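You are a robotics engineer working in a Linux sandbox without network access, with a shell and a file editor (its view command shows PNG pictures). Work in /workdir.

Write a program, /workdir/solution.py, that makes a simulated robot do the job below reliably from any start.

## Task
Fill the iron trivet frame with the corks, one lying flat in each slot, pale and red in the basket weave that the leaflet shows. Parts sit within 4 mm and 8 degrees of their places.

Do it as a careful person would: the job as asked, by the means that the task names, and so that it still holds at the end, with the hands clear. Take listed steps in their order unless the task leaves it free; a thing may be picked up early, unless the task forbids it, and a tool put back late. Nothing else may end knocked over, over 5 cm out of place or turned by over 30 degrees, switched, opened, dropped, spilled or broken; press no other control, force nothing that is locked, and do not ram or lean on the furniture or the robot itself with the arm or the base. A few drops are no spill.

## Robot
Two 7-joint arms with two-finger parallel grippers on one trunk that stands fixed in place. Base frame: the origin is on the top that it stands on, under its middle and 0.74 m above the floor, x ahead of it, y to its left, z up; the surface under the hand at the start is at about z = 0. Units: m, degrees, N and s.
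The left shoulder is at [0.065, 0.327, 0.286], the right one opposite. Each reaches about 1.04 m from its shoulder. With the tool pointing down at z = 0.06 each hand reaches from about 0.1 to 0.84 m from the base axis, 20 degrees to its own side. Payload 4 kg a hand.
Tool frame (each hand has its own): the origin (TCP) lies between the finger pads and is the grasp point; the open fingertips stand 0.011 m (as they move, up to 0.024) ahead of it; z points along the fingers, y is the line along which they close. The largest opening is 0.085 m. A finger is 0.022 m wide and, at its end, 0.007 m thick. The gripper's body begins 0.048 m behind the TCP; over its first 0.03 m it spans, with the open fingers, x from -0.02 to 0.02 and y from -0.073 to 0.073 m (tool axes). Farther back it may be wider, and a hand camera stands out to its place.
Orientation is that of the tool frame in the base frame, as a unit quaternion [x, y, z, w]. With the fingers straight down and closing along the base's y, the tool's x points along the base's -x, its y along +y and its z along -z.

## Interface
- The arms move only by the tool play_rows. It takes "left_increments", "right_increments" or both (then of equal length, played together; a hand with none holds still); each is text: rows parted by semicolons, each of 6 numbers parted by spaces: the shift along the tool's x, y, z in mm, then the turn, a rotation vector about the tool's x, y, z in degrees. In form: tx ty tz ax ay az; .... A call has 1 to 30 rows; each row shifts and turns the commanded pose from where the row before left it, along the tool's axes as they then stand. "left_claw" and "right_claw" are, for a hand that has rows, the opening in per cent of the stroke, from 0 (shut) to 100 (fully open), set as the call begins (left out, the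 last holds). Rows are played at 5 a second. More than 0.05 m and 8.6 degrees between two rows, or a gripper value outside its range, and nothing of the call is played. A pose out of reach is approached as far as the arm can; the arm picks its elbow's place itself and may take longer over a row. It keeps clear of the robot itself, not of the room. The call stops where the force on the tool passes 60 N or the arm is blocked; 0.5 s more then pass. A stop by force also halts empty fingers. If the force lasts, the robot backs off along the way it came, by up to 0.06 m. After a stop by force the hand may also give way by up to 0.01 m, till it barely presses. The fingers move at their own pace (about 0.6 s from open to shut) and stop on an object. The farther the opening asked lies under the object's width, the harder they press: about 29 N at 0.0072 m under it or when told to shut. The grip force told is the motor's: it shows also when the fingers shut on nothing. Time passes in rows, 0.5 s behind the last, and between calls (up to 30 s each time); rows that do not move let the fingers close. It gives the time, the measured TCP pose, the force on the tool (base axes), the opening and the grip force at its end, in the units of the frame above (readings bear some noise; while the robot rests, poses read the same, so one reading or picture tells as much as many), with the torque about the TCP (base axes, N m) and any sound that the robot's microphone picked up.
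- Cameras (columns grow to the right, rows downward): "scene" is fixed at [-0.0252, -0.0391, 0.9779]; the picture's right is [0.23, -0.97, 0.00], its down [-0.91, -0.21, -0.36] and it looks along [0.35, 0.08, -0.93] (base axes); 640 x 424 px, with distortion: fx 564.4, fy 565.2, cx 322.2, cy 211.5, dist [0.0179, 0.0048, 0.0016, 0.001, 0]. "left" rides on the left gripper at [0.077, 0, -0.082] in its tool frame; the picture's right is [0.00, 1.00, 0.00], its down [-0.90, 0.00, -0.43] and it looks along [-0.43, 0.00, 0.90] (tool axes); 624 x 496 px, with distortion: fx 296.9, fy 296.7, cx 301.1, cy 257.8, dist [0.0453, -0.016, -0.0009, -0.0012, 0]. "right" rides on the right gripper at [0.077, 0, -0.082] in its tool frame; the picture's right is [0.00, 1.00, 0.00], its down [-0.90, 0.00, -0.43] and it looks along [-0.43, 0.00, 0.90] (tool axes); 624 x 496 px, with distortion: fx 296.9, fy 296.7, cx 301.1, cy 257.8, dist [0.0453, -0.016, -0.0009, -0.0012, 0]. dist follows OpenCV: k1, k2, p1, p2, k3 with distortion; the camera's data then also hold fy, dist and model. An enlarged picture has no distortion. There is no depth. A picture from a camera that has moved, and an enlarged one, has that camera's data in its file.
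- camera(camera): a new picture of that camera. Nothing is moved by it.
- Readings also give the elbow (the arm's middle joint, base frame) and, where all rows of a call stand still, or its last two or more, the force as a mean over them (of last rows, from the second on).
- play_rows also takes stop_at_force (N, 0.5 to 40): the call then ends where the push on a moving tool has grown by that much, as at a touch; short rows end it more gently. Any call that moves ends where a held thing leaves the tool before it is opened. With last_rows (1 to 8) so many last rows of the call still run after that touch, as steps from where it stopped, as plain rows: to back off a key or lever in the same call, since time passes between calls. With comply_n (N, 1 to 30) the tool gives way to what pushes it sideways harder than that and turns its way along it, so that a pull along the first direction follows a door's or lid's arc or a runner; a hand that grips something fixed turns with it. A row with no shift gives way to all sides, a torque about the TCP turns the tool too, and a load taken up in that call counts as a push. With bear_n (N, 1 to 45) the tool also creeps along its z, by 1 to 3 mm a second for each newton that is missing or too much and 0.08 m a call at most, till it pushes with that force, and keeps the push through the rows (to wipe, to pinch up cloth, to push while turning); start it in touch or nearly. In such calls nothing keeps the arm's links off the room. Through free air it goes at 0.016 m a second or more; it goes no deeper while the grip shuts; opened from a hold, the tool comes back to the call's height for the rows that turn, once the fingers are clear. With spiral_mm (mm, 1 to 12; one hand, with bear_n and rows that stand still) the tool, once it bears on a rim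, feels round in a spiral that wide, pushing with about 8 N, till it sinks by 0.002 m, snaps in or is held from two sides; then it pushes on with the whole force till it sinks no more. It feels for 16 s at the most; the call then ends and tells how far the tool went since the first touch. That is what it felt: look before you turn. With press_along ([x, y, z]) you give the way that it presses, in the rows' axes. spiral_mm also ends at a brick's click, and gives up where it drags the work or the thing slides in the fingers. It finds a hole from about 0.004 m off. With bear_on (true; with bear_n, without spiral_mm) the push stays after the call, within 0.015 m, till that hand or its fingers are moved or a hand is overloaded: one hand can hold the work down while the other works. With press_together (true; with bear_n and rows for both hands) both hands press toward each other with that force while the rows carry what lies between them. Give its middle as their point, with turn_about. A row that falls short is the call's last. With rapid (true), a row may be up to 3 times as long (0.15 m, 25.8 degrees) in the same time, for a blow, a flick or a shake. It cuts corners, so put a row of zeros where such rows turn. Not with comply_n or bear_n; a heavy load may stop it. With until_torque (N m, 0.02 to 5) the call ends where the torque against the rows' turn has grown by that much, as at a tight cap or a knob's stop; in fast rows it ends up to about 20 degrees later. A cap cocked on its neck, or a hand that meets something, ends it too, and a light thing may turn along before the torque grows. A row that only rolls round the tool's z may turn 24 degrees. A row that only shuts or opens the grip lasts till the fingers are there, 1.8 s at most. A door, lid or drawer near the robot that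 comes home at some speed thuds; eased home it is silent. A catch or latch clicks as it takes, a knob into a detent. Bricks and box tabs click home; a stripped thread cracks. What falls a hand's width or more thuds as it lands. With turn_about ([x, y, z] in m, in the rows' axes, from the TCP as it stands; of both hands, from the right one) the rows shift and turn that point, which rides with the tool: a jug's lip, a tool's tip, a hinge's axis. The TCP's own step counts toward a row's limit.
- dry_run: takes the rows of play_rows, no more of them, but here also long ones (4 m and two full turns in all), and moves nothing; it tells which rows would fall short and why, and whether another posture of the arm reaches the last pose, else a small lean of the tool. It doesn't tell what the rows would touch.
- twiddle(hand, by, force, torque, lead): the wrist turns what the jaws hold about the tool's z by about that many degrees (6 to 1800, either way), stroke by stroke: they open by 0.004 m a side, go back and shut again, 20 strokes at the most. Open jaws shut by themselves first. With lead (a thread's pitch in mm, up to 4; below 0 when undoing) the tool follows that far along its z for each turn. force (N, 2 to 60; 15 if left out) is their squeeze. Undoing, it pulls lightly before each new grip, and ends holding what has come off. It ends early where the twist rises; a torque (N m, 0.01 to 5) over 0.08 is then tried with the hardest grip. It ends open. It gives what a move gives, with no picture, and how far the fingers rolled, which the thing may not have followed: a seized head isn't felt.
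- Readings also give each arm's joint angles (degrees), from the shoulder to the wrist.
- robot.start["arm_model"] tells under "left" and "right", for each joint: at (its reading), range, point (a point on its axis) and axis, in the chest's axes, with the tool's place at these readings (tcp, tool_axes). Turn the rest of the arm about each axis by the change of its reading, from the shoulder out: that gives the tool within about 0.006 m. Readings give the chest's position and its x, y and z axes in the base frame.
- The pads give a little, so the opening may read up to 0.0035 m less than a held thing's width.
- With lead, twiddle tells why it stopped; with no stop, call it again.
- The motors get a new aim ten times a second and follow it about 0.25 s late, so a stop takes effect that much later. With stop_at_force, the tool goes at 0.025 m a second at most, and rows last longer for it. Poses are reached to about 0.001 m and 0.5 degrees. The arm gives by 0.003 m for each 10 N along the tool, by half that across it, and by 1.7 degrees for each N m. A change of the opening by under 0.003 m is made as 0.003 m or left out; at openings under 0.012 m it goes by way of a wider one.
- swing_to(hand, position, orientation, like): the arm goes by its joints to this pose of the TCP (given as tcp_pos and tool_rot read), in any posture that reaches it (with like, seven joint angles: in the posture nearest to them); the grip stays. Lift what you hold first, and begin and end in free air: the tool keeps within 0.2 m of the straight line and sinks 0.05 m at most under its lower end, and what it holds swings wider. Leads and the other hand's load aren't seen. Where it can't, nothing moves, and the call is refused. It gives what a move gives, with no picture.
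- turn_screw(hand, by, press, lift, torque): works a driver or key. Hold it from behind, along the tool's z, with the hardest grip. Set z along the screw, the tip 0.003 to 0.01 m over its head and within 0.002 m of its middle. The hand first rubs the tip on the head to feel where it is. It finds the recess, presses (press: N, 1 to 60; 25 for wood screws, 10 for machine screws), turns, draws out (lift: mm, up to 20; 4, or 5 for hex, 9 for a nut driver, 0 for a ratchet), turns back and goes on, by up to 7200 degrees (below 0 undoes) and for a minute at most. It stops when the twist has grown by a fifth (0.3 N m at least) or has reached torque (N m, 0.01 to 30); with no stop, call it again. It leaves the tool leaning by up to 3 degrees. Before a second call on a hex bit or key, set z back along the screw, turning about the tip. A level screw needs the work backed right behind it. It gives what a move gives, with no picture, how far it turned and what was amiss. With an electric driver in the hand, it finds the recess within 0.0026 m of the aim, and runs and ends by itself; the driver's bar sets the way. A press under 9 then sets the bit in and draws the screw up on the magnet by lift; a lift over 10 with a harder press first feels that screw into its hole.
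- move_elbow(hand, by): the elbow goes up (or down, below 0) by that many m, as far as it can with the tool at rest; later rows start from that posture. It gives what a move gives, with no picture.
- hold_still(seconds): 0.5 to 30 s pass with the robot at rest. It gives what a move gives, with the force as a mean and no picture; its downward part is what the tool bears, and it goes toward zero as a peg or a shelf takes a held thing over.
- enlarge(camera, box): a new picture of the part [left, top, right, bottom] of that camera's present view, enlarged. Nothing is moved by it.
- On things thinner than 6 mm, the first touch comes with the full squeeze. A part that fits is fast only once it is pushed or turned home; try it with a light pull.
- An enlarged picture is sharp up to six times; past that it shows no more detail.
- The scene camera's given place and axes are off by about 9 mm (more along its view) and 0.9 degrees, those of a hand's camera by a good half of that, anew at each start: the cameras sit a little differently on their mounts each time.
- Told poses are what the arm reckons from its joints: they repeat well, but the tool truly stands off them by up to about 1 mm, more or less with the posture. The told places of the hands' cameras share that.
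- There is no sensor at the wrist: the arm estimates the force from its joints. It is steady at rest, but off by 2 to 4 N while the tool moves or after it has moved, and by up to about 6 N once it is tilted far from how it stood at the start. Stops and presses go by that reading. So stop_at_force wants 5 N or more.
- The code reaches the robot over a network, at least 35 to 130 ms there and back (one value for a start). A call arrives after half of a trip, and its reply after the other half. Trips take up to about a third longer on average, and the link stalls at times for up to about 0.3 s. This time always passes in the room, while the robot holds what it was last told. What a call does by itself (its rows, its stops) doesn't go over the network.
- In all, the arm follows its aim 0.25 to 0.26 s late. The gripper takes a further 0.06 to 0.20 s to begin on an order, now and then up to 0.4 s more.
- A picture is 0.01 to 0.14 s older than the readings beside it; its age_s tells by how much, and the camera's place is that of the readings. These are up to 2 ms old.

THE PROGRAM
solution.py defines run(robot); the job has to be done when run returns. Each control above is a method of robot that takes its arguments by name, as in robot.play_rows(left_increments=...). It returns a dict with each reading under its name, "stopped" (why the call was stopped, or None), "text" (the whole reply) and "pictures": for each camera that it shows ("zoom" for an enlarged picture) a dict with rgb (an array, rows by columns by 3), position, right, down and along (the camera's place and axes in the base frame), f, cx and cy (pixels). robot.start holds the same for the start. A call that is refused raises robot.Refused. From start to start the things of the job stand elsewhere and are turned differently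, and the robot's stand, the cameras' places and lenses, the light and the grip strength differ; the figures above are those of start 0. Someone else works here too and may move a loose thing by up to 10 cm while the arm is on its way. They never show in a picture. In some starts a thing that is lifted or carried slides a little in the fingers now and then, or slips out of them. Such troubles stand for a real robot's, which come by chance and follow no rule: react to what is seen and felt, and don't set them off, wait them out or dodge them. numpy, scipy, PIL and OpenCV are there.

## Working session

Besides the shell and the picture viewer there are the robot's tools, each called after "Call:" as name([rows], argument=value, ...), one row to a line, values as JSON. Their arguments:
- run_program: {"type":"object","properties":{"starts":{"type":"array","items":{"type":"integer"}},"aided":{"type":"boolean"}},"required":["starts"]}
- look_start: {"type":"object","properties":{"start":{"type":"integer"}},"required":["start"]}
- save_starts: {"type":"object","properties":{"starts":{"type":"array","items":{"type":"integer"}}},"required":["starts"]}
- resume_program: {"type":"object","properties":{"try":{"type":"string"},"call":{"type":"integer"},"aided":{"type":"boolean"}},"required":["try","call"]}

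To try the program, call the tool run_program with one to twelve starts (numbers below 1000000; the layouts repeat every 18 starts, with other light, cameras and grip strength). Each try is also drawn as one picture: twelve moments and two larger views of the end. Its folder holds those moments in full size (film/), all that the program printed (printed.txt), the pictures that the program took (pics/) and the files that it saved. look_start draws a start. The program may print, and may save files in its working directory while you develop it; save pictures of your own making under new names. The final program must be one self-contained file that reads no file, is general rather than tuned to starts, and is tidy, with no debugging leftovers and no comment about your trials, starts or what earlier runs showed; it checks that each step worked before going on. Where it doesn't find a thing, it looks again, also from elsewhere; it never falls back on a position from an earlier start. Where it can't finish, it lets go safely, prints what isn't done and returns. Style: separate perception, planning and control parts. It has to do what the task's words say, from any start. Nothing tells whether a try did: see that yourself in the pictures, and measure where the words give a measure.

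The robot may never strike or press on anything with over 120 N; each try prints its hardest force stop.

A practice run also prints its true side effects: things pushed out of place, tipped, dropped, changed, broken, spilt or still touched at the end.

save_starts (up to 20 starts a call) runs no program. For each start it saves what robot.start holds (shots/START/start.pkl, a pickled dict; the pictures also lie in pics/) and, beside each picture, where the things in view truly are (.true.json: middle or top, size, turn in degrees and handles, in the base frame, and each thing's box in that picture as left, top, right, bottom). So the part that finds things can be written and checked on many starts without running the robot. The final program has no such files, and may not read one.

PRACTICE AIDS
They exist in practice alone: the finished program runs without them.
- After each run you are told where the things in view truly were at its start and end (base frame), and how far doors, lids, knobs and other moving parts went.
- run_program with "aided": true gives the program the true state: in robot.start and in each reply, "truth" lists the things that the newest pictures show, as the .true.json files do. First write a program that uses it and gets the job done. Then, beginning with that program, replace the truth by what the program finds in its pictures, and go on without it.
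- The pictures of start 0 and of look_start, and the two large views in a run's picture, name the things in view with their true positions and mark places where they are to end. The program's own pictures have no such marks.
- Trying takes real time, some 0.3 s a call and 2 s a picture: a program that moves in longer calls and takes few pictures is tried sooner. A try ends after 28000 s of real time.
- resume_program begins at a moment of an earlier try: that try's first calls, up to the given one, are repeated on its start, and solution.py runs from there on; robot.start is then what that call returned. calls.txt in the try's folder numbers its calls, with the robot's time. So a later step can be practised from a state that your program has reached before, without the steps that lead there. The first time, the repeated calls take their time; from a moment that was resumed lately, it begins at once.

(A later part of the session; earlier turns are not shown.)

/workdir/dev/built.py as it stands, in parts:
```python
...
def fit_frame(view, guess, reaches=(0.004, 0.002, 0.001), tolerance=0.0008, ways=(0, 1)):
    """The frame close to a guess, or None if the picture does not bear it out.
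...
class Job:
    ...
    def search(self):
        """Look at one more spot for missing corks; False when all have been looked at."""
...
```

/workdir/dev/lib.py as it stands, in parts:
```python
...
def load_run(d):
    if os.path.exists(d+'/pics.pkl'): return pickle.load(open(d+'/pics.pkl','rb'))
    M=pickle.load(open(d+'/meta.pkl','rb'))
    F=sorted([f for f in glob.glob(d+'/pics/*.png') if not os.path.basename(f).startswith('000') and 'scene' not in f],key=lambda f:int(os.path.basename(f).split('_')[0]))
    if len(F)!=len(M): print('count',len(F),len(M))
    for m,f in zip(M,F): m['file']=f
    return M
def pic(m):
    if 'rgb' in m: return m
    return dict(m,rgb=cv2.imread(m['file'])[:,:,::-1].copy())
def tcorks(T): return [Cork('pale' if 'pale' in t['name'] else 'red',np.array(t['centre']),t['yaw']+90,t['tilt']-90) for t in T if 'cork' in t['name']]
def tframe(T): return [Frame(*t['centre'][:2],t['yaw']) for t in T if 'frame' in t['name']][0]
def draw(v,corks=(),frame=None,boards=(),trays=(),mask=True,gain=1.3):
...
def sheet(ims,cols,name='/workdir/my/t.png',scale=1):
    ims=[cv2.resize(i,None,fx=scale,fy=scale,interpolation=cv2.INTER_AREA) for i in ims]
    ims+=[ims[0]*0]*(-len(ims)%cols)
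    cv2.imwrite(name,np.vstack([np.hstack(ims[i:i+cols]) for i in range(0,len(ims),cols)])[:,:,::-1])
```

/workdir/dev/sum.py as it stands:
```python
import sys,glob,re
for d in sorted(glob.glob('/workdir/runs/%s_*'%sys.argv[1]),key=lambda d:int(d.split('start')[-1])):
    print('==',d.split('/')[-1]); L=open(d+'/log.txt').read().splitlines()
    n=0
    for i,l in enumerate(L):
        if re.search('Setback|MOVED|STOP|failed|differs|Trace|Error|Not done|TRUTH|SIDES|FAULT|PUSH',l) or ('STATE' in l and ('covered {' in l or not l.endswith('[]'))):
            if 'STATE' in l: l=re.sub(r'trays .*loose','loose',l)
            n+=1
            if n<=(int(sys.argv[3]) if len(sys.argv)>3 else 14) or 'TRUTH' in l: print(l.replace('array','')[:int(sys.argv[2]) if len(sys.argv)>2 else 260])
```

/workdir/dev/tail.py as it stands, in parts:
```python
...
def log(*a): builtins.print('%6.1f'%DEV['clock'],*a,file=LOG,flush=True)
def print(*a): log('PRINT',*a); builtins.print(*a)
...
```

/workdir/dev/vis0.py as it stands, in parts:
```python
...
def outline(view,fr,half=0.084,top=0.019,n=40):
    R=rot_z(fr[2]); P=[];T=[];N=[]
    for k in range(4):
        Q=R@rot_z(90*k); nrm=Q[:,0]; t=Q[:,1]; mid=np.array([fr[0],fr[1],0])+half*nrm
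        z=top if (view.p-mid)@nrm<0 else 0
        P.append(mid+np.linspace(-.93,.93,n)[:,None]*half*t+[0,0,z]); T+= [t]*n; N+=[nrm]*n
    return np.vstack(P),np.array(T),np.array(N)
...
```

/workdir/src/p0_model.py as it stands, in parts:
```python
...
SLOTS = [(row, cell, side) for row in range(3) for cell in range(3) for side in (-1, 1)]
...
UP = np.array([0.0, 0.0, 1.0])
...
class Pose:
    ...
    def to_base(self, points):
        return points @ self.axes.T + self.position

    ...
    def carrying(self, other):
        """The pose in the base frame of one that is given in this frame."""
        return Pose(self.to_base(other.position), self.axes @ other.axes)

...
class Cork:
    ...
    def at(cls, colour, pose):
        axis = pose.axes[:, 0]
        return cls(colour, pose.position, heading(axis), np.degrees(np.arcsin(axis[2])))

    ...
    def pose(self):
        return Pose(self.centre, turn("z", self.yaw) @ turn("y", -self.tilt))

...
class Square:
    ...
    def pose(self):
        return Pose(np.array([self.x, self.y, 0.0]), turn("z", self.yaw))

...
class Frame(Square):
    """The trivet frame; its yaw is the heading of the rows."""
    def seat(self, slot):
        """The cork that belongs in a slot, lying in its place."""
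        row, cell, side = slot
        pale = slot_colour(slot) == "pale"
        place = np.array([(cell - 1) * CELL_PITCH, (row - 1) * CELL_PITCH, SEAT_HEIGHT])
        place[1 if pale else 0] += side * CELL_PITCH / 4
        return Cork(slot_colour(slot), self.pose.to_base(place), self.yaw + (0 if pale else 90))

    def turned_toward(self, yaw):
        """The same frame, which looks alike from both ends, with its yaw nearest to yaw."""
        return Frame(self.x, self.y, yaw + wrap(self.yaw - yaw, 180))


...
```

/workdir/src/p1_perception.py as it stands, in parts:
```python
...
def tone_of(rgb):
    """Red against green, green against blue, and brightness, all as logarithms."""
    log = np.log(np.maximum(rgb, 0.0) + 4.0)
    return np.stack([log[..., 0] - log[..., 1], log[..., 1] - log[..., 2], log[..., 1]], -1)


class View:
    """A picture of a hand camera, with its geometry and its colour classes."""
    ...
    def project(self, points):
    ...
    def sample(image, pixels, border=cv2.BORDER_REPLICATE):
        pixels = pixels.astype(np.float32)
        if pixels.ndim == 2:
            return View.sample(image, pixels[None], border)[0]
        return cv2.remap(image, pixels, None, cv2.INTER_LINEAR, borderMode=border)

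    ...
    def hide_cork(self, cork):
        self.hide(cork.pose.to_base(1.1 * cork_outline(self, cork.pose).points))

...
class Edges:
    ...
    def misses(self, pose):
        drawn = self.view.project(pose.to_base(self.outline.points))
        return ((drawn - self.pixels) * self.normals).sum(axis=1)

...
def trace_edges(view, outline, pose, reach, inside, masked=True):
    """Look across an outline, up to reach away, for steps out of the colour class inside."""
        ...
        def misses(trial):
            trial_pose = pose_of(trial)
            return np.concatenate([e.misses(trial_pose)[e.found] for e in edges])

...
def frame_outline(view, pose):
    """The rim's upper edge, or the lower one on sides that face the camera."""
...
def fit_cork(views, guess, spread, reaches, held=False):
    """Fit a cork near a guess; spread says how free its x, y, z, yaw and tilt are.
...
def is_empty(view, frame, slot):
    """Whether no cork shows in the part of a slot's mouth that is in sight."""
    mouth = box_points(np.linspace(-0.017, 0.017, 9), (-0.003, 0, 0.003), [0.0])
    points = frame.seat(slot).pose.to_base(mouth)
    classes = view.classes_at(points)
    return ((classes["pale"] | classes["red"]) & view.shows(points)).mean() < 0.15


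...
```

```bash
cd /workdir; python3 dev/sum.py 012 330 20; grep -n -B12 -A12 "Setback" runs/012_start204/log.txt | cut -c1-220
```

```text
== 012_start200
== 012_start201
== 012_start202
 192.9 PRINT Setback: the cork is not seen lying flat in its slot.
 382.4 PRINT Setback: the cork is not seen lying flat in its slot.
== 012_start203
== 012_start204
 406.8 PICK right red [176. 322.  16.] SIDES pos [179. 322.  35.] yaw 175 lean -10 off [-0.  -0.  19.5] cost 12.6 sup 1.00 err False
 587.5 STATE frame [323.5   1.2  -4.3] filled 17 covered set() loose Counter({'red': 2}) [('red', ([321., -41.,  43.]), 78, -18, 0.81)]
 597.1 PRINT Setback: the cork is not where it was seen.
== 012_start205
== 012_start206
== 012_start207
175- 536.2 EXAMINE ((0.36, np.float64(-0.0988178779812908)),)
176- 556.0    pic 91 look_from<_stereo_views
177- 558.9    pic 92 look_from<_stereo_views
178- 561.6    pic 93 look_from<_stereo_views
179- 561.6 STATE frame [323.5   1.2  -4.3] filled 17 covered set() trays [array([252., 248.,   3.]), array([ 277., -268.,   84.])] boards [array([516., -22.,  -6., 222.])] loose Counter({'red': 1}) []
180- 561.6 EXAMINE ((0.16, np.float64(0.10118212201870927)),)
181- 582.2    pic 94 look_from<_stereo_views
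182- 584.7    pic 95 look_from<_stereo_views
183- 587.5    pic 96 look_from<_stereo_views
184- 587.5 STATE frame [323.5   1.2  -4.3] filled 17 covered set() trays [array([ 277., -268.,   84.]), array([252., 252.,   3.])] boards [array([516., -22.,  -6., 222.])] loose Counter({'red': 2}) [('red', array([321., 
185- 587.5  target right red [321. -41.  43.] 78 -18 sup 0.81 cost 9.2
186- 597.1    pic 97 look_again<pick
187: 597.1 PRINT Setback: the cork is not where it was seen.
188- 597.1 INSPECT_FRAME ()
189- 600.8    pic 98 look_from<_stereo_views
190- 603.4    pic 99 look_from<_stereo_views
191- 606.3    pic 100 look_from<_stereo_views
192- 606.3 STATE frame [324.1   5.7  -4.3] filled 17 covered set() trays [array([ 277., -268.,   84.]), array([252., 252.,   3.])] boards [array([516., -22.,  -6., 222.])] loose Counter({'red': 1}) []
193- 606.3 EXAMINE ((0.36, np.float64(0.10567542398163947)),)
194- 631.1    pic 101 look_from<_stereo_views
195- 634.2    pic 102 look_from<_stereo_views
196- 636.6    pic 103 look_from<_stereo_views
197- 636.6 STATE frame [324.1   5.7  -4.3] filled 17 covered set() trays [array([ 277., -268.,   84.]), array([251., 246.,   3.])] boards [array([516., -22.,  -6., 222.])] loose Counter({'red': 1}) []
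198- 636.6 EXAMINE ((0.16, np.float64(-0.2943245760183606)),)
199- 659.8    pic 104 look_from<_stereo_views
```

```bash
cd /workdir; grep -v "   pic" runs/012_start204/log.txt | sed -n '1,8p;62,200p' | cut -c1-200 | sed 's/trays.*loose/loose/'
```

```text
   0.0 SURVEY ()
   3.0 PARK left
  48.0 STATE frame [318.5   5.5  -4.2] filled 0 covered set() loose Counter({'pale': 10, 'red':
  66.5 CAL (array([0.8, 5.4, 1.9]), [0.15, 0.11, -0.16], array([324.1,   5.6,  -4.3]))
  66.5  target right pale [249. 255.  16.] 79 0 sup 1.00 cost 0.5
  70.7 PICK right pale [252. 249.  16.] ends pos [252. 249.  36.] yaw -11 lean 0 off [-0.  0. 20.] cost 0.0 sup 1.00 err False
  85.2   letgo pos [266. -56.  47.] yaw -95 lean -0 inhand [ 0.2  0.1 20.6] z 27.1 w 0.0459 F [0.5, 0.7, -2.0]
  87.5 SEATED (0, 0, -1) None
 385.4 PICK right red [ 199. -336.   16.] ends pos [ 201. -322.   30.] yaw 84 lean 45 off [-0. -0. 20.] cost 4.1 sup 0.98 err False
 399.8   letgo pos [315.  58.  53.] yaw 176 lean 0 inhand [-0.3  0.4 20.1] z 32.3 w 0.0459 F [0.3, 0.8, -0.9]
 402.2 SEATED (2, 1, -1) None
 402.2  target right red [176. 322.  16.] 174 0 sup 0.90 cost 12.8
 406.8 PICK right red [176. 322.  16.] SIDES pos [179. 322.  35.] yaw 175 lean -10 off [-0.  -0.  19.5] cost 12.6 sup 1.00 err False
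 418.7   letgo pos [183. 317.  36.] yaw 175 lean -10 inhand [ 0.   0.  19.5] z 17.1 w 0.0217 F [-1.7, 2.2, -1.4]
 422.3 EXAMINE (array([0.2, 0.3]),)
 438.2 STATE frame [323.9   6.4  -4.3] filled 15 covered set() loose Counter({'pale': 2, 'red':
 438.2  target right pale [ 270. -343.   16.] 85 0 sup 1.00 cost 1.3
 446.9 PICK right pale [ 270. -343.   16.] ends pos [ 274. -343.   36.] yaw 175 lean -10 off [-0. -0. 20.] cost 0.9 sup 1.00 err False
 461.6   letgo pos [378.  39.  47.] yaw -95 lean -0 inhand [-0.6  0.1 20.2] z 25.9 w 0.0459 F [0.1, 2.2, -1.2]
 463.9 SEATED (2, 2, -1) None
 463.9  target right pale [ 214. -184.   16.] -14 0 sup 0.79 cost 1.4
 467.6 PICK right pale [ 214. -186.   16.] ends pos [ 215. -179.   35.] yaw -104 lean -20 off [ 0. -0. 20.] cost 1.3 sup 1.00 err False
 481.8   letgo pos [379.  60.  47.] yaw -94 lean -0 inhand [-0.2  0.1 20.1] z 27.0 w 0.0459 F [-0.7, 3.9, -2.5]
 484.2 SEATED (2, 2, 1) None
 484.2 EXAMINE ((0.2716172933578491, -0.2670966684818268),)
 501.1 STATE frame [323.5   1.2  -4.3] filled 17 covered set() loose Counter({'red': 1}) []
 501.1 EXAMINE ((0.27937445044517517, -0.268305242061615),)
 524.1 STATE frame [323.5   1.2  -4.3] filled 17 covered set() loose Counter({'red': 1}) []
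 524.1 EXAMINE ((0.16, np.float64(-0.0988178779812908)),)
 536.2 STATE frame [323.5   1.2  -4.3] filled 17 covered set() loose Counter({'red': 1}) []
 536.2 EXAMINE ((0.36, np.float64(-0.0988178779812908)),)
 561.6 STATE frame [323.5   1.2  -4.3] filled 17 covered set() loose Counter({'red': 1}) []
 561.6 EXAMINE ((0.16, np.float64(0.10118212201870927)),)
 587.5 STATE frame [323.5   1.2  -4.3] filled 17 covered set() loose Counter({'red': 2}) [('red
 587.5  target right red [321. -41.  43.] 78 -18 sup 0.81 cost 9.2
 597.1 PRINT Setback: the cork is not where it was seen.
 597.1 INSPECT_FRAME ()
 606.3 STATE frame [324.1   5.7  -4.3] filled 17 covered set() loose Counter({'red': 1}) []
 606.3 EXAMINE ((0.36, np.float64(0.10567542398163947)),)
 636.6 STATE frame [324.1   5.7  -4.3] filled 17 covered set() loose Counter({'red': 1}) []
 636.6 EXAMINE ((0.16, np.float64(-0.2943245760183606)),)
 684.4 STATE frame [324.1   5.7  -4.3] filled 17 covered set() loose Counter({'red': 1}) []
 684.4 EXAMINE ((0.36, np.float64(-0.2943245760183606)),)
 719.7 STATE frame [324.1   5.7  -4.3] filled 17 covered set() loose Counter({'red': 1}) []
 719.7 EXAMINE ((0.16, np.float64(0.30567542398163944)),)
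 719.7 PARK right
 748.9 CAL (array([-4.4, -1.3, -5.7]), [-0.49, -0.08, -0.13], array([324.6,   4.6,  -4.5]))
 790.1 STATE frame [324.6   4.6  -4.5] filled 17 covered set() loose Counter({'red': 1}) []
 790.1  target left red [181. 318.  16.] -6 2 sup 0.87 cost 14.7
 826.9 PICK left red [182. 318.  16.] ends pos [183. 332.  30.] yaw 85 lean 45 off [ 0. -0. 20.] cost 3.0 sup 0.96 err False
 840.9   letgo pos [342.  56.  53.] yaw -4 lean 0 inhand [ 0.1 -0.1 20. ] z 32.3 w 0.0459 F [-0.4, -0.2, -0.8]
 843.2 SEATED (2, 1, 1) None
 843.2 INSPECT_FRAME ()
 863.4 STATE frame [324.2   4.2  -4.6] filled 18 covered set() loose Counter() []
 863.4 PARK left
 869.1 PRINT Done: a cork lies flat in each slot.
 869.1 cpu 66.211989979 pics 125
```

```bash
cd /workdir/dev; cat > t32.py <<'E'
from lib import *
M=load_run('/workdir/runs/012_start204')
for i,m in enumerate(M):
    if 435<m['clock']<490: print(i,m['tag'],m['clock'],np.array(m['frame'])*(1e3,1e3,1))
ims=[]
for i in [i for i,m in enumerate(M) if 452<m['clock']<486 and 'look_again' not in m['tag']]:
    m=M[i]; v=View(pic(m),m['width'],m['mount'],m['tone']); ims.append(draw(v,frame=Frame(*M[i+1]['frame'])))
sheet(ims,3,scale=0.9)
E
python3 t32.py
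```

```text
72 look_from<_stereo_views 435.7 [323.92   6.4   -4.28]
73 look_from<_stereo_views 438.2 [323.92   6.4   -4.28]
74 look_again<pick 446.9 [323.92   6.4   -4.28]
75 measure_load<seat 458.0 [323.92   6.4   -4.28]
76 measure_load<seat 460.1 [323.39   4.38  -4.48]
77 seat<g 463.9 [323.62   4.21  -4.56]
78 look_again<pick 467.6 [323.46   2.58  -4.32]
79 measure_load<seat 478.2 [323.46   2.58  -4.32]
80 measure_load<seat 480.3 [323.56  -0.24  -4.38]
81 seat<g 484.2 [323.25  -0.96  -4.32]
```

View /workdir/my/t.png

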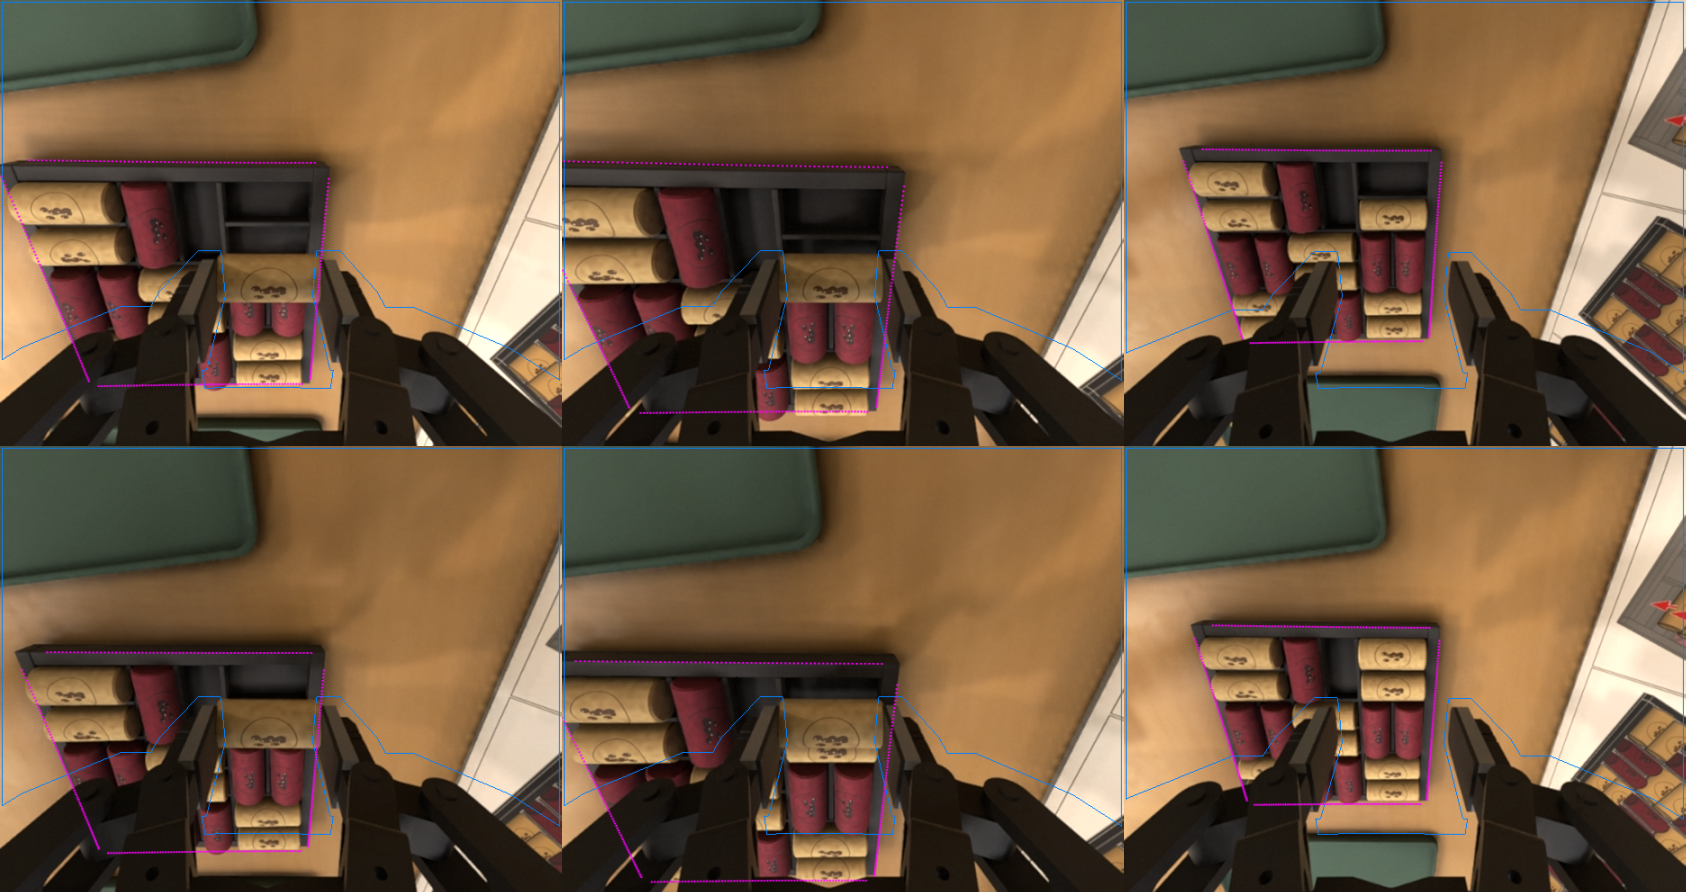

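```bash
cd /workdir/dev; cat > t32.py <<'E'
from lib import *
M=load_run('/workdir/runs/012_start204')
ims=[]
for i in (75,77,79,80):
    m=M[i]; v=View(pic(m),m['width'],m['mount'],m['tone']); f=Frame(*m['frame'])
    if m['load']:
        for c in [Cork.at(m['load'][0],v.tool.carrying(Pose(*m['load'][1:])))]+[f.seat(s) for s in m['filled']]: v.hide_cork(c)
    f=Frame(.3241,.0056,-4.3)
    e=trace_edges(v,frame_outline(v,f.pose),f.pose,0.004,'iron')
    im=cv2.resize(draw(v,frame=None,gain=2),None,fx=2,fy=2)
    for u in v.project(f.pose.to_base(e.outline.points)): cv2.circle(im,tuple(int(k) for k in np.round(u*2+.5)),1,(255,0,255),-1)
    for u in e.pixels[e.found]: cv2.circle(im,tuple(int(k) for k in np.round(u*2+.5)),2,(0,255,0),-1)
    ims.append(im[250:900,:900])
    print(i,np.bincount(e.outline.sides[e.found],minlength=4),np.bincount(e.outline.sides[e.visible],minlength=4),[np.round(np.median(e.misses(f.pose)[e.found&(e.outline.sides==s)]),1) for s in range(4)])
    k=np.nonzero(e.outline.sides==1)[0][50]; p=v.project(f.pose.to_base(e.outline.points[k]))
    L=p+np.arange(-8,9,2)[:,None]*e.normals[k]; print((tone_of(v.sample(v.smooth,L))-v.table_tone).T)
sheet(ims,2)
E
python3 t32.py 2>&1 | grep -v -i warn
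```

```text
  return _methods._mean(a, axis=axis, dtype=dtype,
  ret = ret.dtype.type(ret / rcount)
75 [50 52 13  3] [50 72 14  3] [np.float64(1.0), np.float64(2.4), np.float64(-1.3), np.float64(-0.9)]
[[-0.16 -0.1  -0.04  0.01  0.02  0.02  0.02  0.01  0.01]
 [-0.34 -0.23 -0.12 -0.03  0.04  0.05  0.03  0.03  0.02]
 [-0.94 -1.03 -1.13 -1.05 -0.94 -0.85 -0.74 -0.67 -0.62]]
77 [72 69 36  6] [72 72 58 39] [np.float64(0.5), np.float64(4.9), np.float64(-0.7), np.float64(-0.1)]
[[-0.22 -0.21 -0.13 -0.04  0.01  0.03  0.02  0.01  0.01]
 [-0.39 -0.38 -0.29 -0.13 -0.02  0.05  0.05  0.04  0.01]
 [-0.83 -0.92 -1.21 -1.24 -1.17 -1.06 -0.95 -0.85 -0.77]]
79 [47 55 12  0] [47 72 12  0] [np.float64(0.3), np.float64(1.6), np.float64(0.0), np.float64(nan)]
[[-0.06 -0.04 -0.03 -0.01  0.03  0.04  0.02  0.03  0.03]
 [-0.2  -0.14 -0.11 -0.02  0.07  0.12  0.1   0.07  0.05]
 [-1.46 -1.46 -1.51 -1.44 -1.27 -1.16 -1.03 -0.95 -0.88]]
80 [26 22  2  0] [26 72  4  0] [np.float64(0.6), np.float64(1.8), np.float64(-0.5), np.float64(nan)]
[[-0.04 -0.03 -0.03  0.02  0.05  0.05  0.04  0.03  0.02]
 [-0.11 -0.16 -0.14 -0.01  0.09  0.11  0.1   0.1   0.06]
 [-1.5  -1.53 -1.62 -1.53 -1.31 -1.17 -1.04 -0.93 -0.85]]
```

View /workdir/my/t.png

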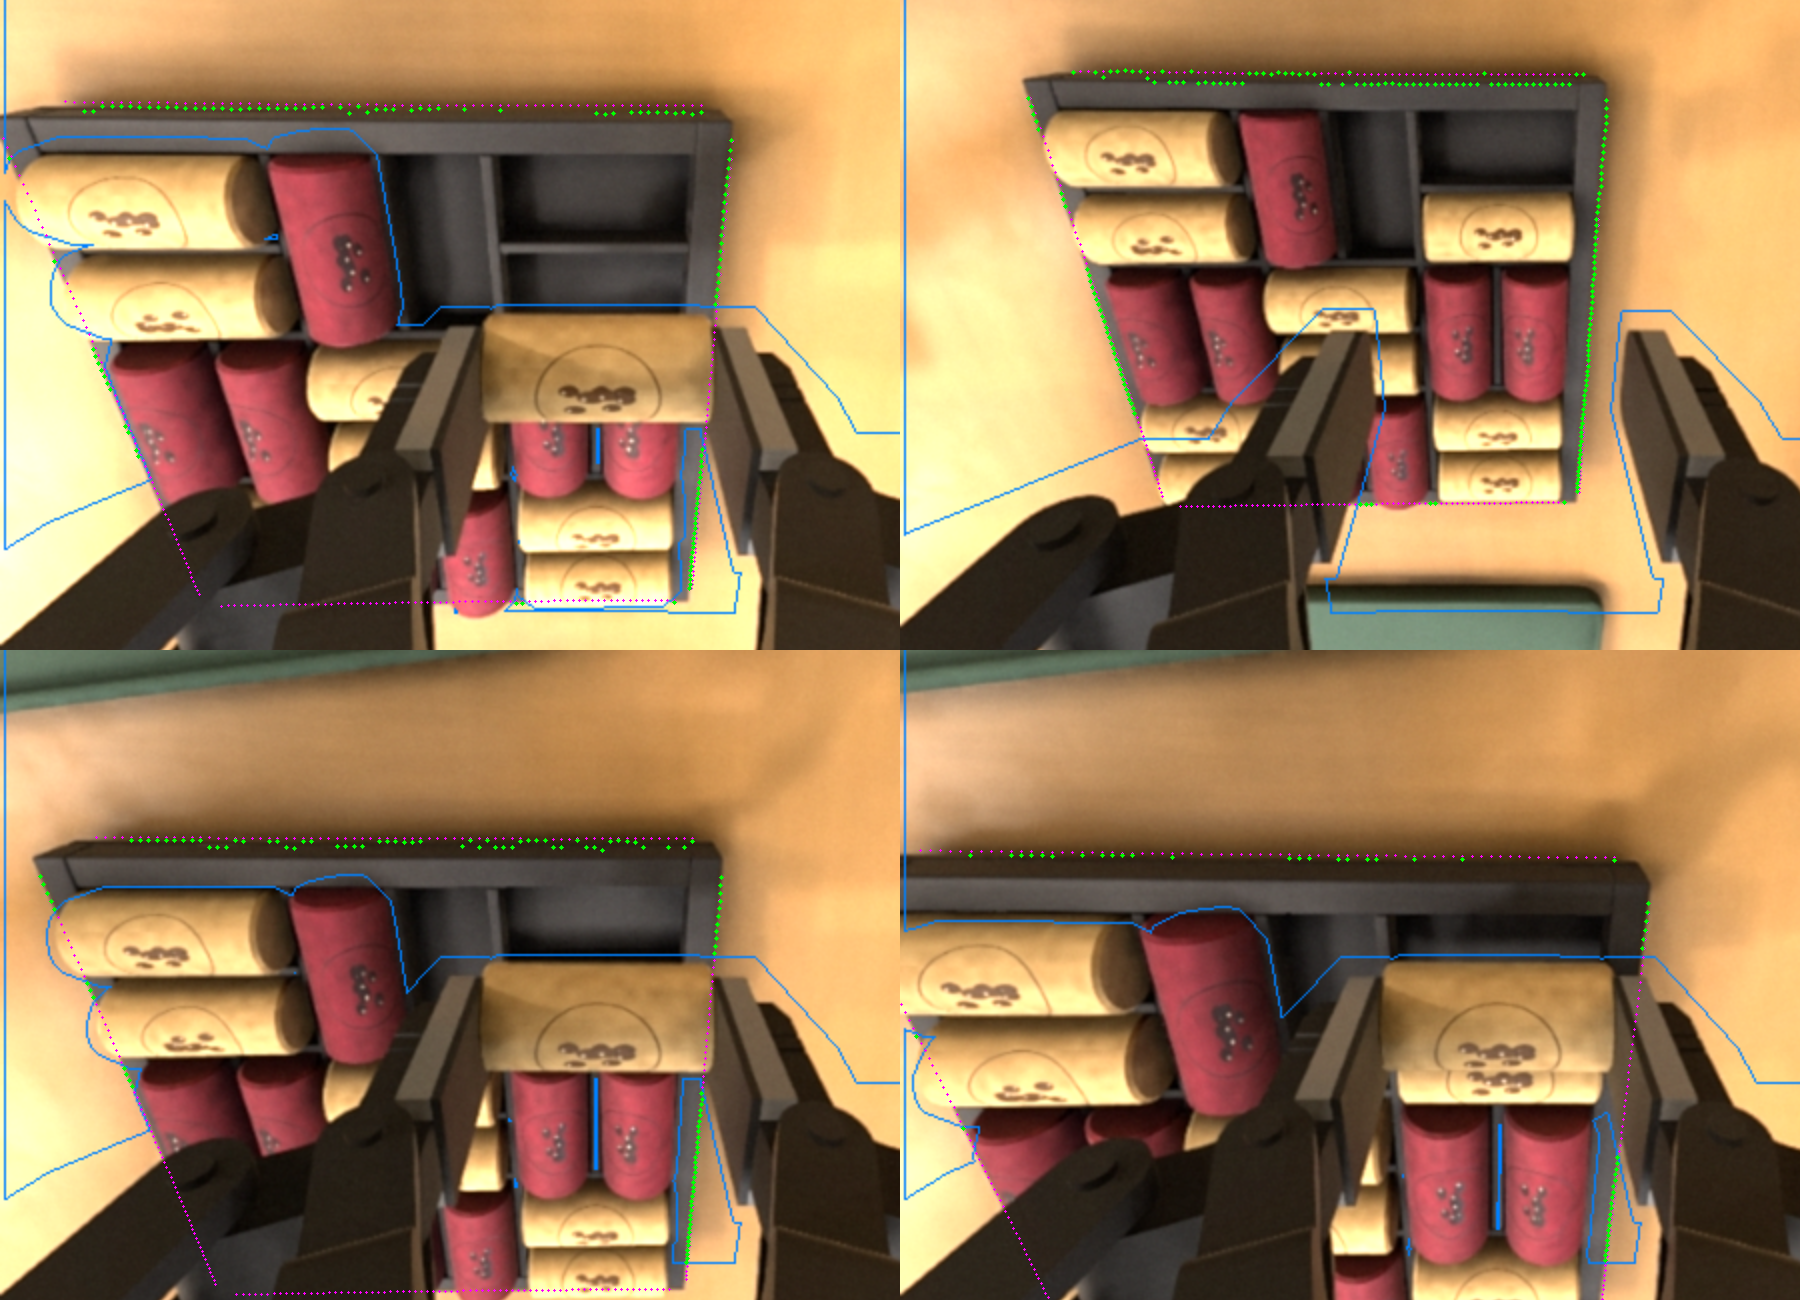

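```bash
cd /workdir/dev; cat > t33.py <<'E'
from lib import *
import built
from multiprocessing import Pool
runs=sorted(glob.glob('/workdir/runs/009*')+glob.glob('/workdir/runs/010*')+glob.glob('/workdir/runs/012*'))
L0=View.leaves
def variant(k):
    def leaves(self,inside,before,after):
        r=L0(self,inside,before,after)
        if inside=='iron' and k is not None: r=r&(tone_of(after)[...,2]-tone_of(before)[...,2]>k)
        return r
    View.leaves=leaves
VAR=eval(sys.argv[1])
def one(d):
    M=load_run(d); rng=np.random.default_rng(0); out=[]; ref={}
    for i,m in enumerate(M):
        if m['mount'] is not None and m['hand'] not in ref: ref[m['hand']]=Frame(*m['frame'])
        if 'seat' not in m['tag'] or i%2: continue
        f=ref[m['hand']]
        v=View(pic(m),m['width'],m['mount'],m['tone'])
        if m['load']:
            for c in [Cork.at(m['load'][0],v.tool.carrying(Pose(*m['load'][1:])))]+[f.seat(s) for s in m['filled']]: v.hide_cork(c)
        g=Frame(f.x+rng.normal()*.001,f.y+rng.normal()*.001,f.yaw)
        row=[]
        for k in VAR:
            variant(k); r=fit_frame(v,g,ways=())
            row.append([np.nan]*3 if r is None else [*((np.array([r.x-f.x,r.y-f.y,0])@v.tool.axes)[:2]*1e3),r.yaw-f.yaw])
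        out.append(row)
    return np.array(out)
with Pool(2) as p: R=p.map(one,runs)
for d,r in zip(runs,R): print(d[-12:],*[np.r_[np.isnan(r[:,k,0]).sum(),np.nanmin(r[:,k,0]),np.nanmax(r[:,k,0]),np.nanmax(np.abs(r[:,k,1]))].round(1) for k in range(len(VAR))])
A=np.concatenate(R); print(len(A))
for k in range(len(VAR)): print(VAR[k],np.isnan(A[:,k,0]).sum(),np.nanstd(A[:,k],axis=0),np.nanpercentile(np.abs(A[:,k]),99,axis=0))
E
time python3 t33.py "[None,-0.1,0.0,0.08]"
```

```text
s/009_start0 [ 0.  -2.1  0.1  1.8] [ 0.  -1.6  0.1  1.8] [ 0.  -1.4  0.1  1.8] [ 1.  -1.3  0.1  1.3]
s/009_start1 [ 0.  -1.   0.2  0.7] [ 0.  -1.   0.2  0.6] [ 0.  -1.   0.2  0.6] [ 1.  -1.   0.2  0.6]
s/009_start2 [ 0.  -1.4  0.5  0.4] [ 0.  -1.5  0.5  0.4] [ 0.  -1.5  0.5  0.4] [ 1.  -1.   1.1  0.4]
s/009_start4 [ 0.  -1.1  0.6  0.6] [ 0.  -1.2  0.6  0.6] [ 0.  -1.2  0.6  0.5] [ 0.  -1.3  0.6  0.5]
s/009_start5 [ 0.  -1.3  0.4  1. ] [ 0.  -0.9  0.4  1. ] [ 0.  -0.9  0.4  1. ] [ 1.  -0.9  0.6  1. ]
s/009_start6 [ 0.  -4.1  2.1  0.4] [ 0.  -2.4  2.1  0.4] [ 0.  -2.4  2.1  0.4] [ 0.  -2.4  2.1  0.4]
/010_start10 [ 0.  -1.7  0.1  1.1] [ 1.  -1.4  0.6  0.6] [ 1.  -1.   0.6  0.7] [ 1.  -1.   0.6  0.6]
/010_start11 [ 0.  -1.5  0.6  1.2] [ 1.  -1.1  0.6  1.2] [ 1.  -1.   0.6  1.2] [ 4.  -1.   0.6  0.6]
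/010_start12 [ 0.  -1.6  0.1  0.6] [ 0.  -1.   1.4  0.6] [ 0.  -1.   1.4  0.6] [ 0.  -0.9  1.4  0.6]
/010_start13 [ 0.  -2.1  0.6  1. ] [ 0.  -1.4  1.3  1. ] [ 0.  -1.3  1.3  1. ] [ 0.  -1.3  1.3  1. ]
/010_start14 [ 0.  -1.8  0.5  1.2] [ 0.  -0.4  0.5  1.4] [ 0.  -0.3  0.5  1.4] [ 0.  -0.2  0.5  1.4]
/010_start15 [ 0.  -0.5  0.4  1.1] [ 0.  -1.2  0.4  1. ] [ 0.  -1.1  0.4  1. ] [ 1.  -1.   0.4  1. ]
s/010_start7 [ 0.  -3.8  1.4  1. ] [ 0.  -2.6  1.4  1. ] [ 1.  -2.5  1.4  1. ] [ 1.  -2.5  1.4  1. ]
s/010_start9 [ 0.  -1.1  0.4  1.4] [ 0.  -1.1  0.4  1.4] [ 1.  -1.1  0.6  1.4] [ 1.  -1.1  0.9  1.4]
012_start200 [ 0.  -3.5  0.7  0.7] [ 0.  -2.9  1.6  0.6] [ 0.  -2.9  1.6  0.6] [ 0.  -2.8  1.8  0.6]
012_start201 [ 0.  -2.2  0.2  0.8] [ 0.  -2.1  0.2  0.8] [ 0.  -2.1  0.2  0.8] [ 0.  -1.8  0.2  0.8]
012_start202 [ 1.  -1.5  0.7  0.7] [ 1.  -1.2  0.7  0.7] [ 1.  -1.2  0.8  0.7] [ 1.  -1.2  0.8  0.7]
012_start203 [ 0.  -1.7  0.6  0.6] [ 0.  -1.6  0.6  0.6] [ 1.  -1.5  0.6  0.6] [ 1.  -1.5  0.6  0.6]
012_start204 [ 0.  -2.5  0.1  0.8] [ 0.  -1.4  0.2  0.8] [ 0.  -1.4  0.2  0.8] [ 0.  -1.4  0.2  0.8]
012_start205 [ 0.  -1.4  0.3  0.9] [ 0.  -1.4  0.3  0.9] [ 0.  -1.4  0.3  0.9] [ 0.  -1.4  0.3  0.9]
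012_start206 [ 0.  -2.   0.5  0.7] [ 0.  -2.   1.8  0.7] [ 0.  -2.3  1.8  0.7] [ 0.  -2.3  1.8  0.7]
012_start207 [ 0.  -2.3  0.4  0.4] [ 0.  -2.3  0.4  0.4] [ 0.  -2.   1.3  0.4] [ 0.  -2.3  1.3  0.4]
567
None 1 [0.66 0.41 0.12] [2.79 1.2  0.46]
-0.1 3 [0.54 0.4  0.1 ] [2.13 1.28 0.34]
0.0 6 [0.55 0.4  0.11] [2.24 1.28 0.4 ]
0.08 14 [0.57 0.39 0.1 ] [2.28 1.23 0.34]
real	0m15.651s
user	0m28.655s
sys	0m0.349s
```

```bash
cd /workdir; cat > dev/nat.py <<'E'
import sys,glob,re,numpy as np
def vec(s): return np.array(re.findall(r'-?\d+\.?\d*',s),float)
for d in sorted(glob.glob('/workdir/runs/%s_*'%sys.argv[1]),key=lambda d:int(d.split('start')[-1])):
    tg=None; off=None; a=[];b=[]
    for l in open(d+'/log.txt'):
        if ' target' in l: tg=vec(re.search(r'\[(.*?)\]',l)[1])
        if 'PICK' in l:
            p=vec(re.search(r'\[(.*?)\]',l)[1]); a.append(np.linalg.norm(p-tg)); off=vec(re.search(r'off \[(.*?)\]',l)[1])
        if 'letgo' in l: b.append(np.linalg.norm(vec(re.search(r'inhand \[(.*?)\]',l)[1])-off))
    print(d[-12:],'moved',np.sort(a)[-3:].round(0),'slid',np.sort(b)[-3:].round(1))
E
python3 dev/nat.py 012; python3 dev/nat.py 010; grep -B6 Setback runs/012_start202/log.txt | cut -c1-170
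```

```text
012_start200 moved [5. 6. 8.] slid [1.  1.1 1.4]
012_start201 moved [3. 4. 5.] slid [1.3 1.5 3.5]
012_start202 moved [4. 5. 6.] slid [1.3 1.7 1.7]
012_start203 moved [1. 2. 3.] slid [1.  1.1 1.3]
012_start204 moved [6. 6. 7.] slid [0.9 1.  2.2]
012_start205 moved [ 4.  5. 12.] slid [1.3 1.5 1.8]
012_start206 moved [10. 11. 12.] slid [1.2 1.2 2.3]
012_start207 moved [2. 3. 6.] slid [1.1 1.4 1.9]
s/010_start7 moved [ 3.  6. 11.] slid [1.  1.  1.1]
s/010_start9 moved [ 6. 14. 22.] slid [1.3 1.3 1.6]
/010_start10 moved [7. 8. 8.] slid [1.3 1.3 1.4]
/010_start11 moved [ 7.  7. 12.] slid [1.  1.3 1.4]
/010_start12 moved [ 2.  5. 11.] slid [1.  1.1 1.1]
/010_start13 moved [ 4.  8. 14.] slid [0.8 0.9 1.1]
/010_start14 moved [2. 3. 6.] slid [1.3 1.3 1.5]
/010_start15 moved [7. 7. 9.] slid [1.8 1.9 2.2]
 181.3    pic 26 measure_load<seat
 182.8    pic 27 measure_load<seat
 187.2    pic 28 measure_load<seat
 189.1    pic 29 measure_load<seat
 190.5   letgo pos [274. 122.  53.] yaw -170 lean -0 inhand [-0.7 -0.2 19.1] z 32.9 w 0.046 F [-0.2, 0.1, -0.3]
 192.9    pic 30 seat<g
 192.9 PRINT Setback: the cork is not seen lying flat in its slot.
--
 370.7   cannot follow pos [215. 122.  40.] yaw 99 lean 0
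 370.7   cannot follow pos [215. 122.  40.] yaw 99 lean 0
 376.5    pic 59 measure_load<seat
 378.5    pic 60 measure_load<seat
 380.0   letgo pos [215. 119.  53.] yaw -80 lean -0 inhand [-0.4 -0.5 19.3] z 33.1 w 0.046 F [0.1, 0.3, 0.2]
 382.4    pic 61 seat<g
 382.4 PRINT Setback: the cork is not seen lying flat in its slot.
```

```bash
cd /workdir/dev; cat > t34.py <<'E'
from lib import *
for d in sorted(glob.glob('/workdir/runs/011*')):
    M=load_run(d)
    for i,m in enumerate(M):
        if 'stereo' in m['tag'] and m['truth']:
            f=tframe(m['truth']); f=f.turned_toward(m['frame'][2])
            odd=[(c.colour,(c.centre*1e3).round(),c.yaw,c.tilt) for c in tcorks(m['truth']) if abs(c.tilt)>4 or c.centre[2]>0.022]
            if odd and ('stereo' not in M[i-1]['tag'] or M[i]['clock']-M[i-1]['clock']>6): print(d[-7:],i,m['clock'],odd)
M=load_run('/workdir/runs/011_start16')
E
python3 t34.py | sed 's/array//g' | cut -c1-200
```

```text
start16 55 361.7 [('pale', ([360.,  -1.,  32.]), 154.0, 90)]
start16 58 376.8 [('pale', ([360.,  -1.,  32.]), 154.0, 90)]
start16 65 424.3 [('pale', ([360.,  -1.,  32.]), 154.0, 90)]
start16 71 470.1 [('pale', ([372.,  60.,  32.]), 6.0, -45)]
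start16 74 483.2 [('pale', ([372.,  60.,  32.]), 6.0, -45)]
start16 128 836.2 [('red', ([323.,  23.,  25.]), 5.0, 14)]
_start8 104 655.5 [('pale', ([360.,  85.,  25.]), 220.0, 14)]
```

```bash
cd /workdir/dev; cat > t34.py <<'E'
from lib import *
M=load_run('/workdir/runs/011_start16')
ims=[]
for k in (55,58,65):
    V=[View(pic(m),m['width'],m['mount'],m['tone']) for m in M[k:k+3]]; f=Frame(*M[k+3]['frame'])
    res=[]
    for slot in set(SLOTS)-M[k]['filled']:
        if all(is_empty(v,f,slot) for v in V): continue
        s=f.seat(slot)
        for colour,by in product(('pale','red'),(-0.012,0,0.012)):
            g=Cork(colour,s.centre+by*s.axis+0.012*UP,s.yaw,90.)
            c=fit_cork(V,g,(0.004,0.004,0.002,5.,5.),(0.006,0.004,0.002,0.001))
            if c.support>0: print(k,slot,colour,by,c.centre*1e3,round(c.yaw),round(c.tilt),round(c.support,2)); res.append(c)
    t=[c for c in tcorks(M[k]['truth']) if c.tilt>80]
    for v in V:
        u=v.project(t[0].centre).astype(int); im=cv2.resize(draw(v,res or t,mask=False)[u[1]-70:u[1]+70,u[0]-90:u[0]+90],None,fx=3,fy=3); ims.append(im)
sheet(ims,3)
E
python3 t34.py
```

```text
55 (1, 1, 1) pale -0.012 [359.43  -0.56  35.35] 83 90 0.79
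55 (1, 1, 1) pale 0 [359.43  -0.54  35.35] 77 90 0.79
58 (1, 1, 1) pale -0.012 [359.3   -1.06  34.83] 78 89 0.87
58 (1, 1, 1) pale 0 [359.33  -0.81  34.44] 83 91 0.78
65 (1, 1, 1) pale -0.012 [359.59  -0.88  35.3 ] 77 90 0.81
65 (1, 1, 1) pale 0 [359.61  -0.85  35.19] 83 90 0.81
```

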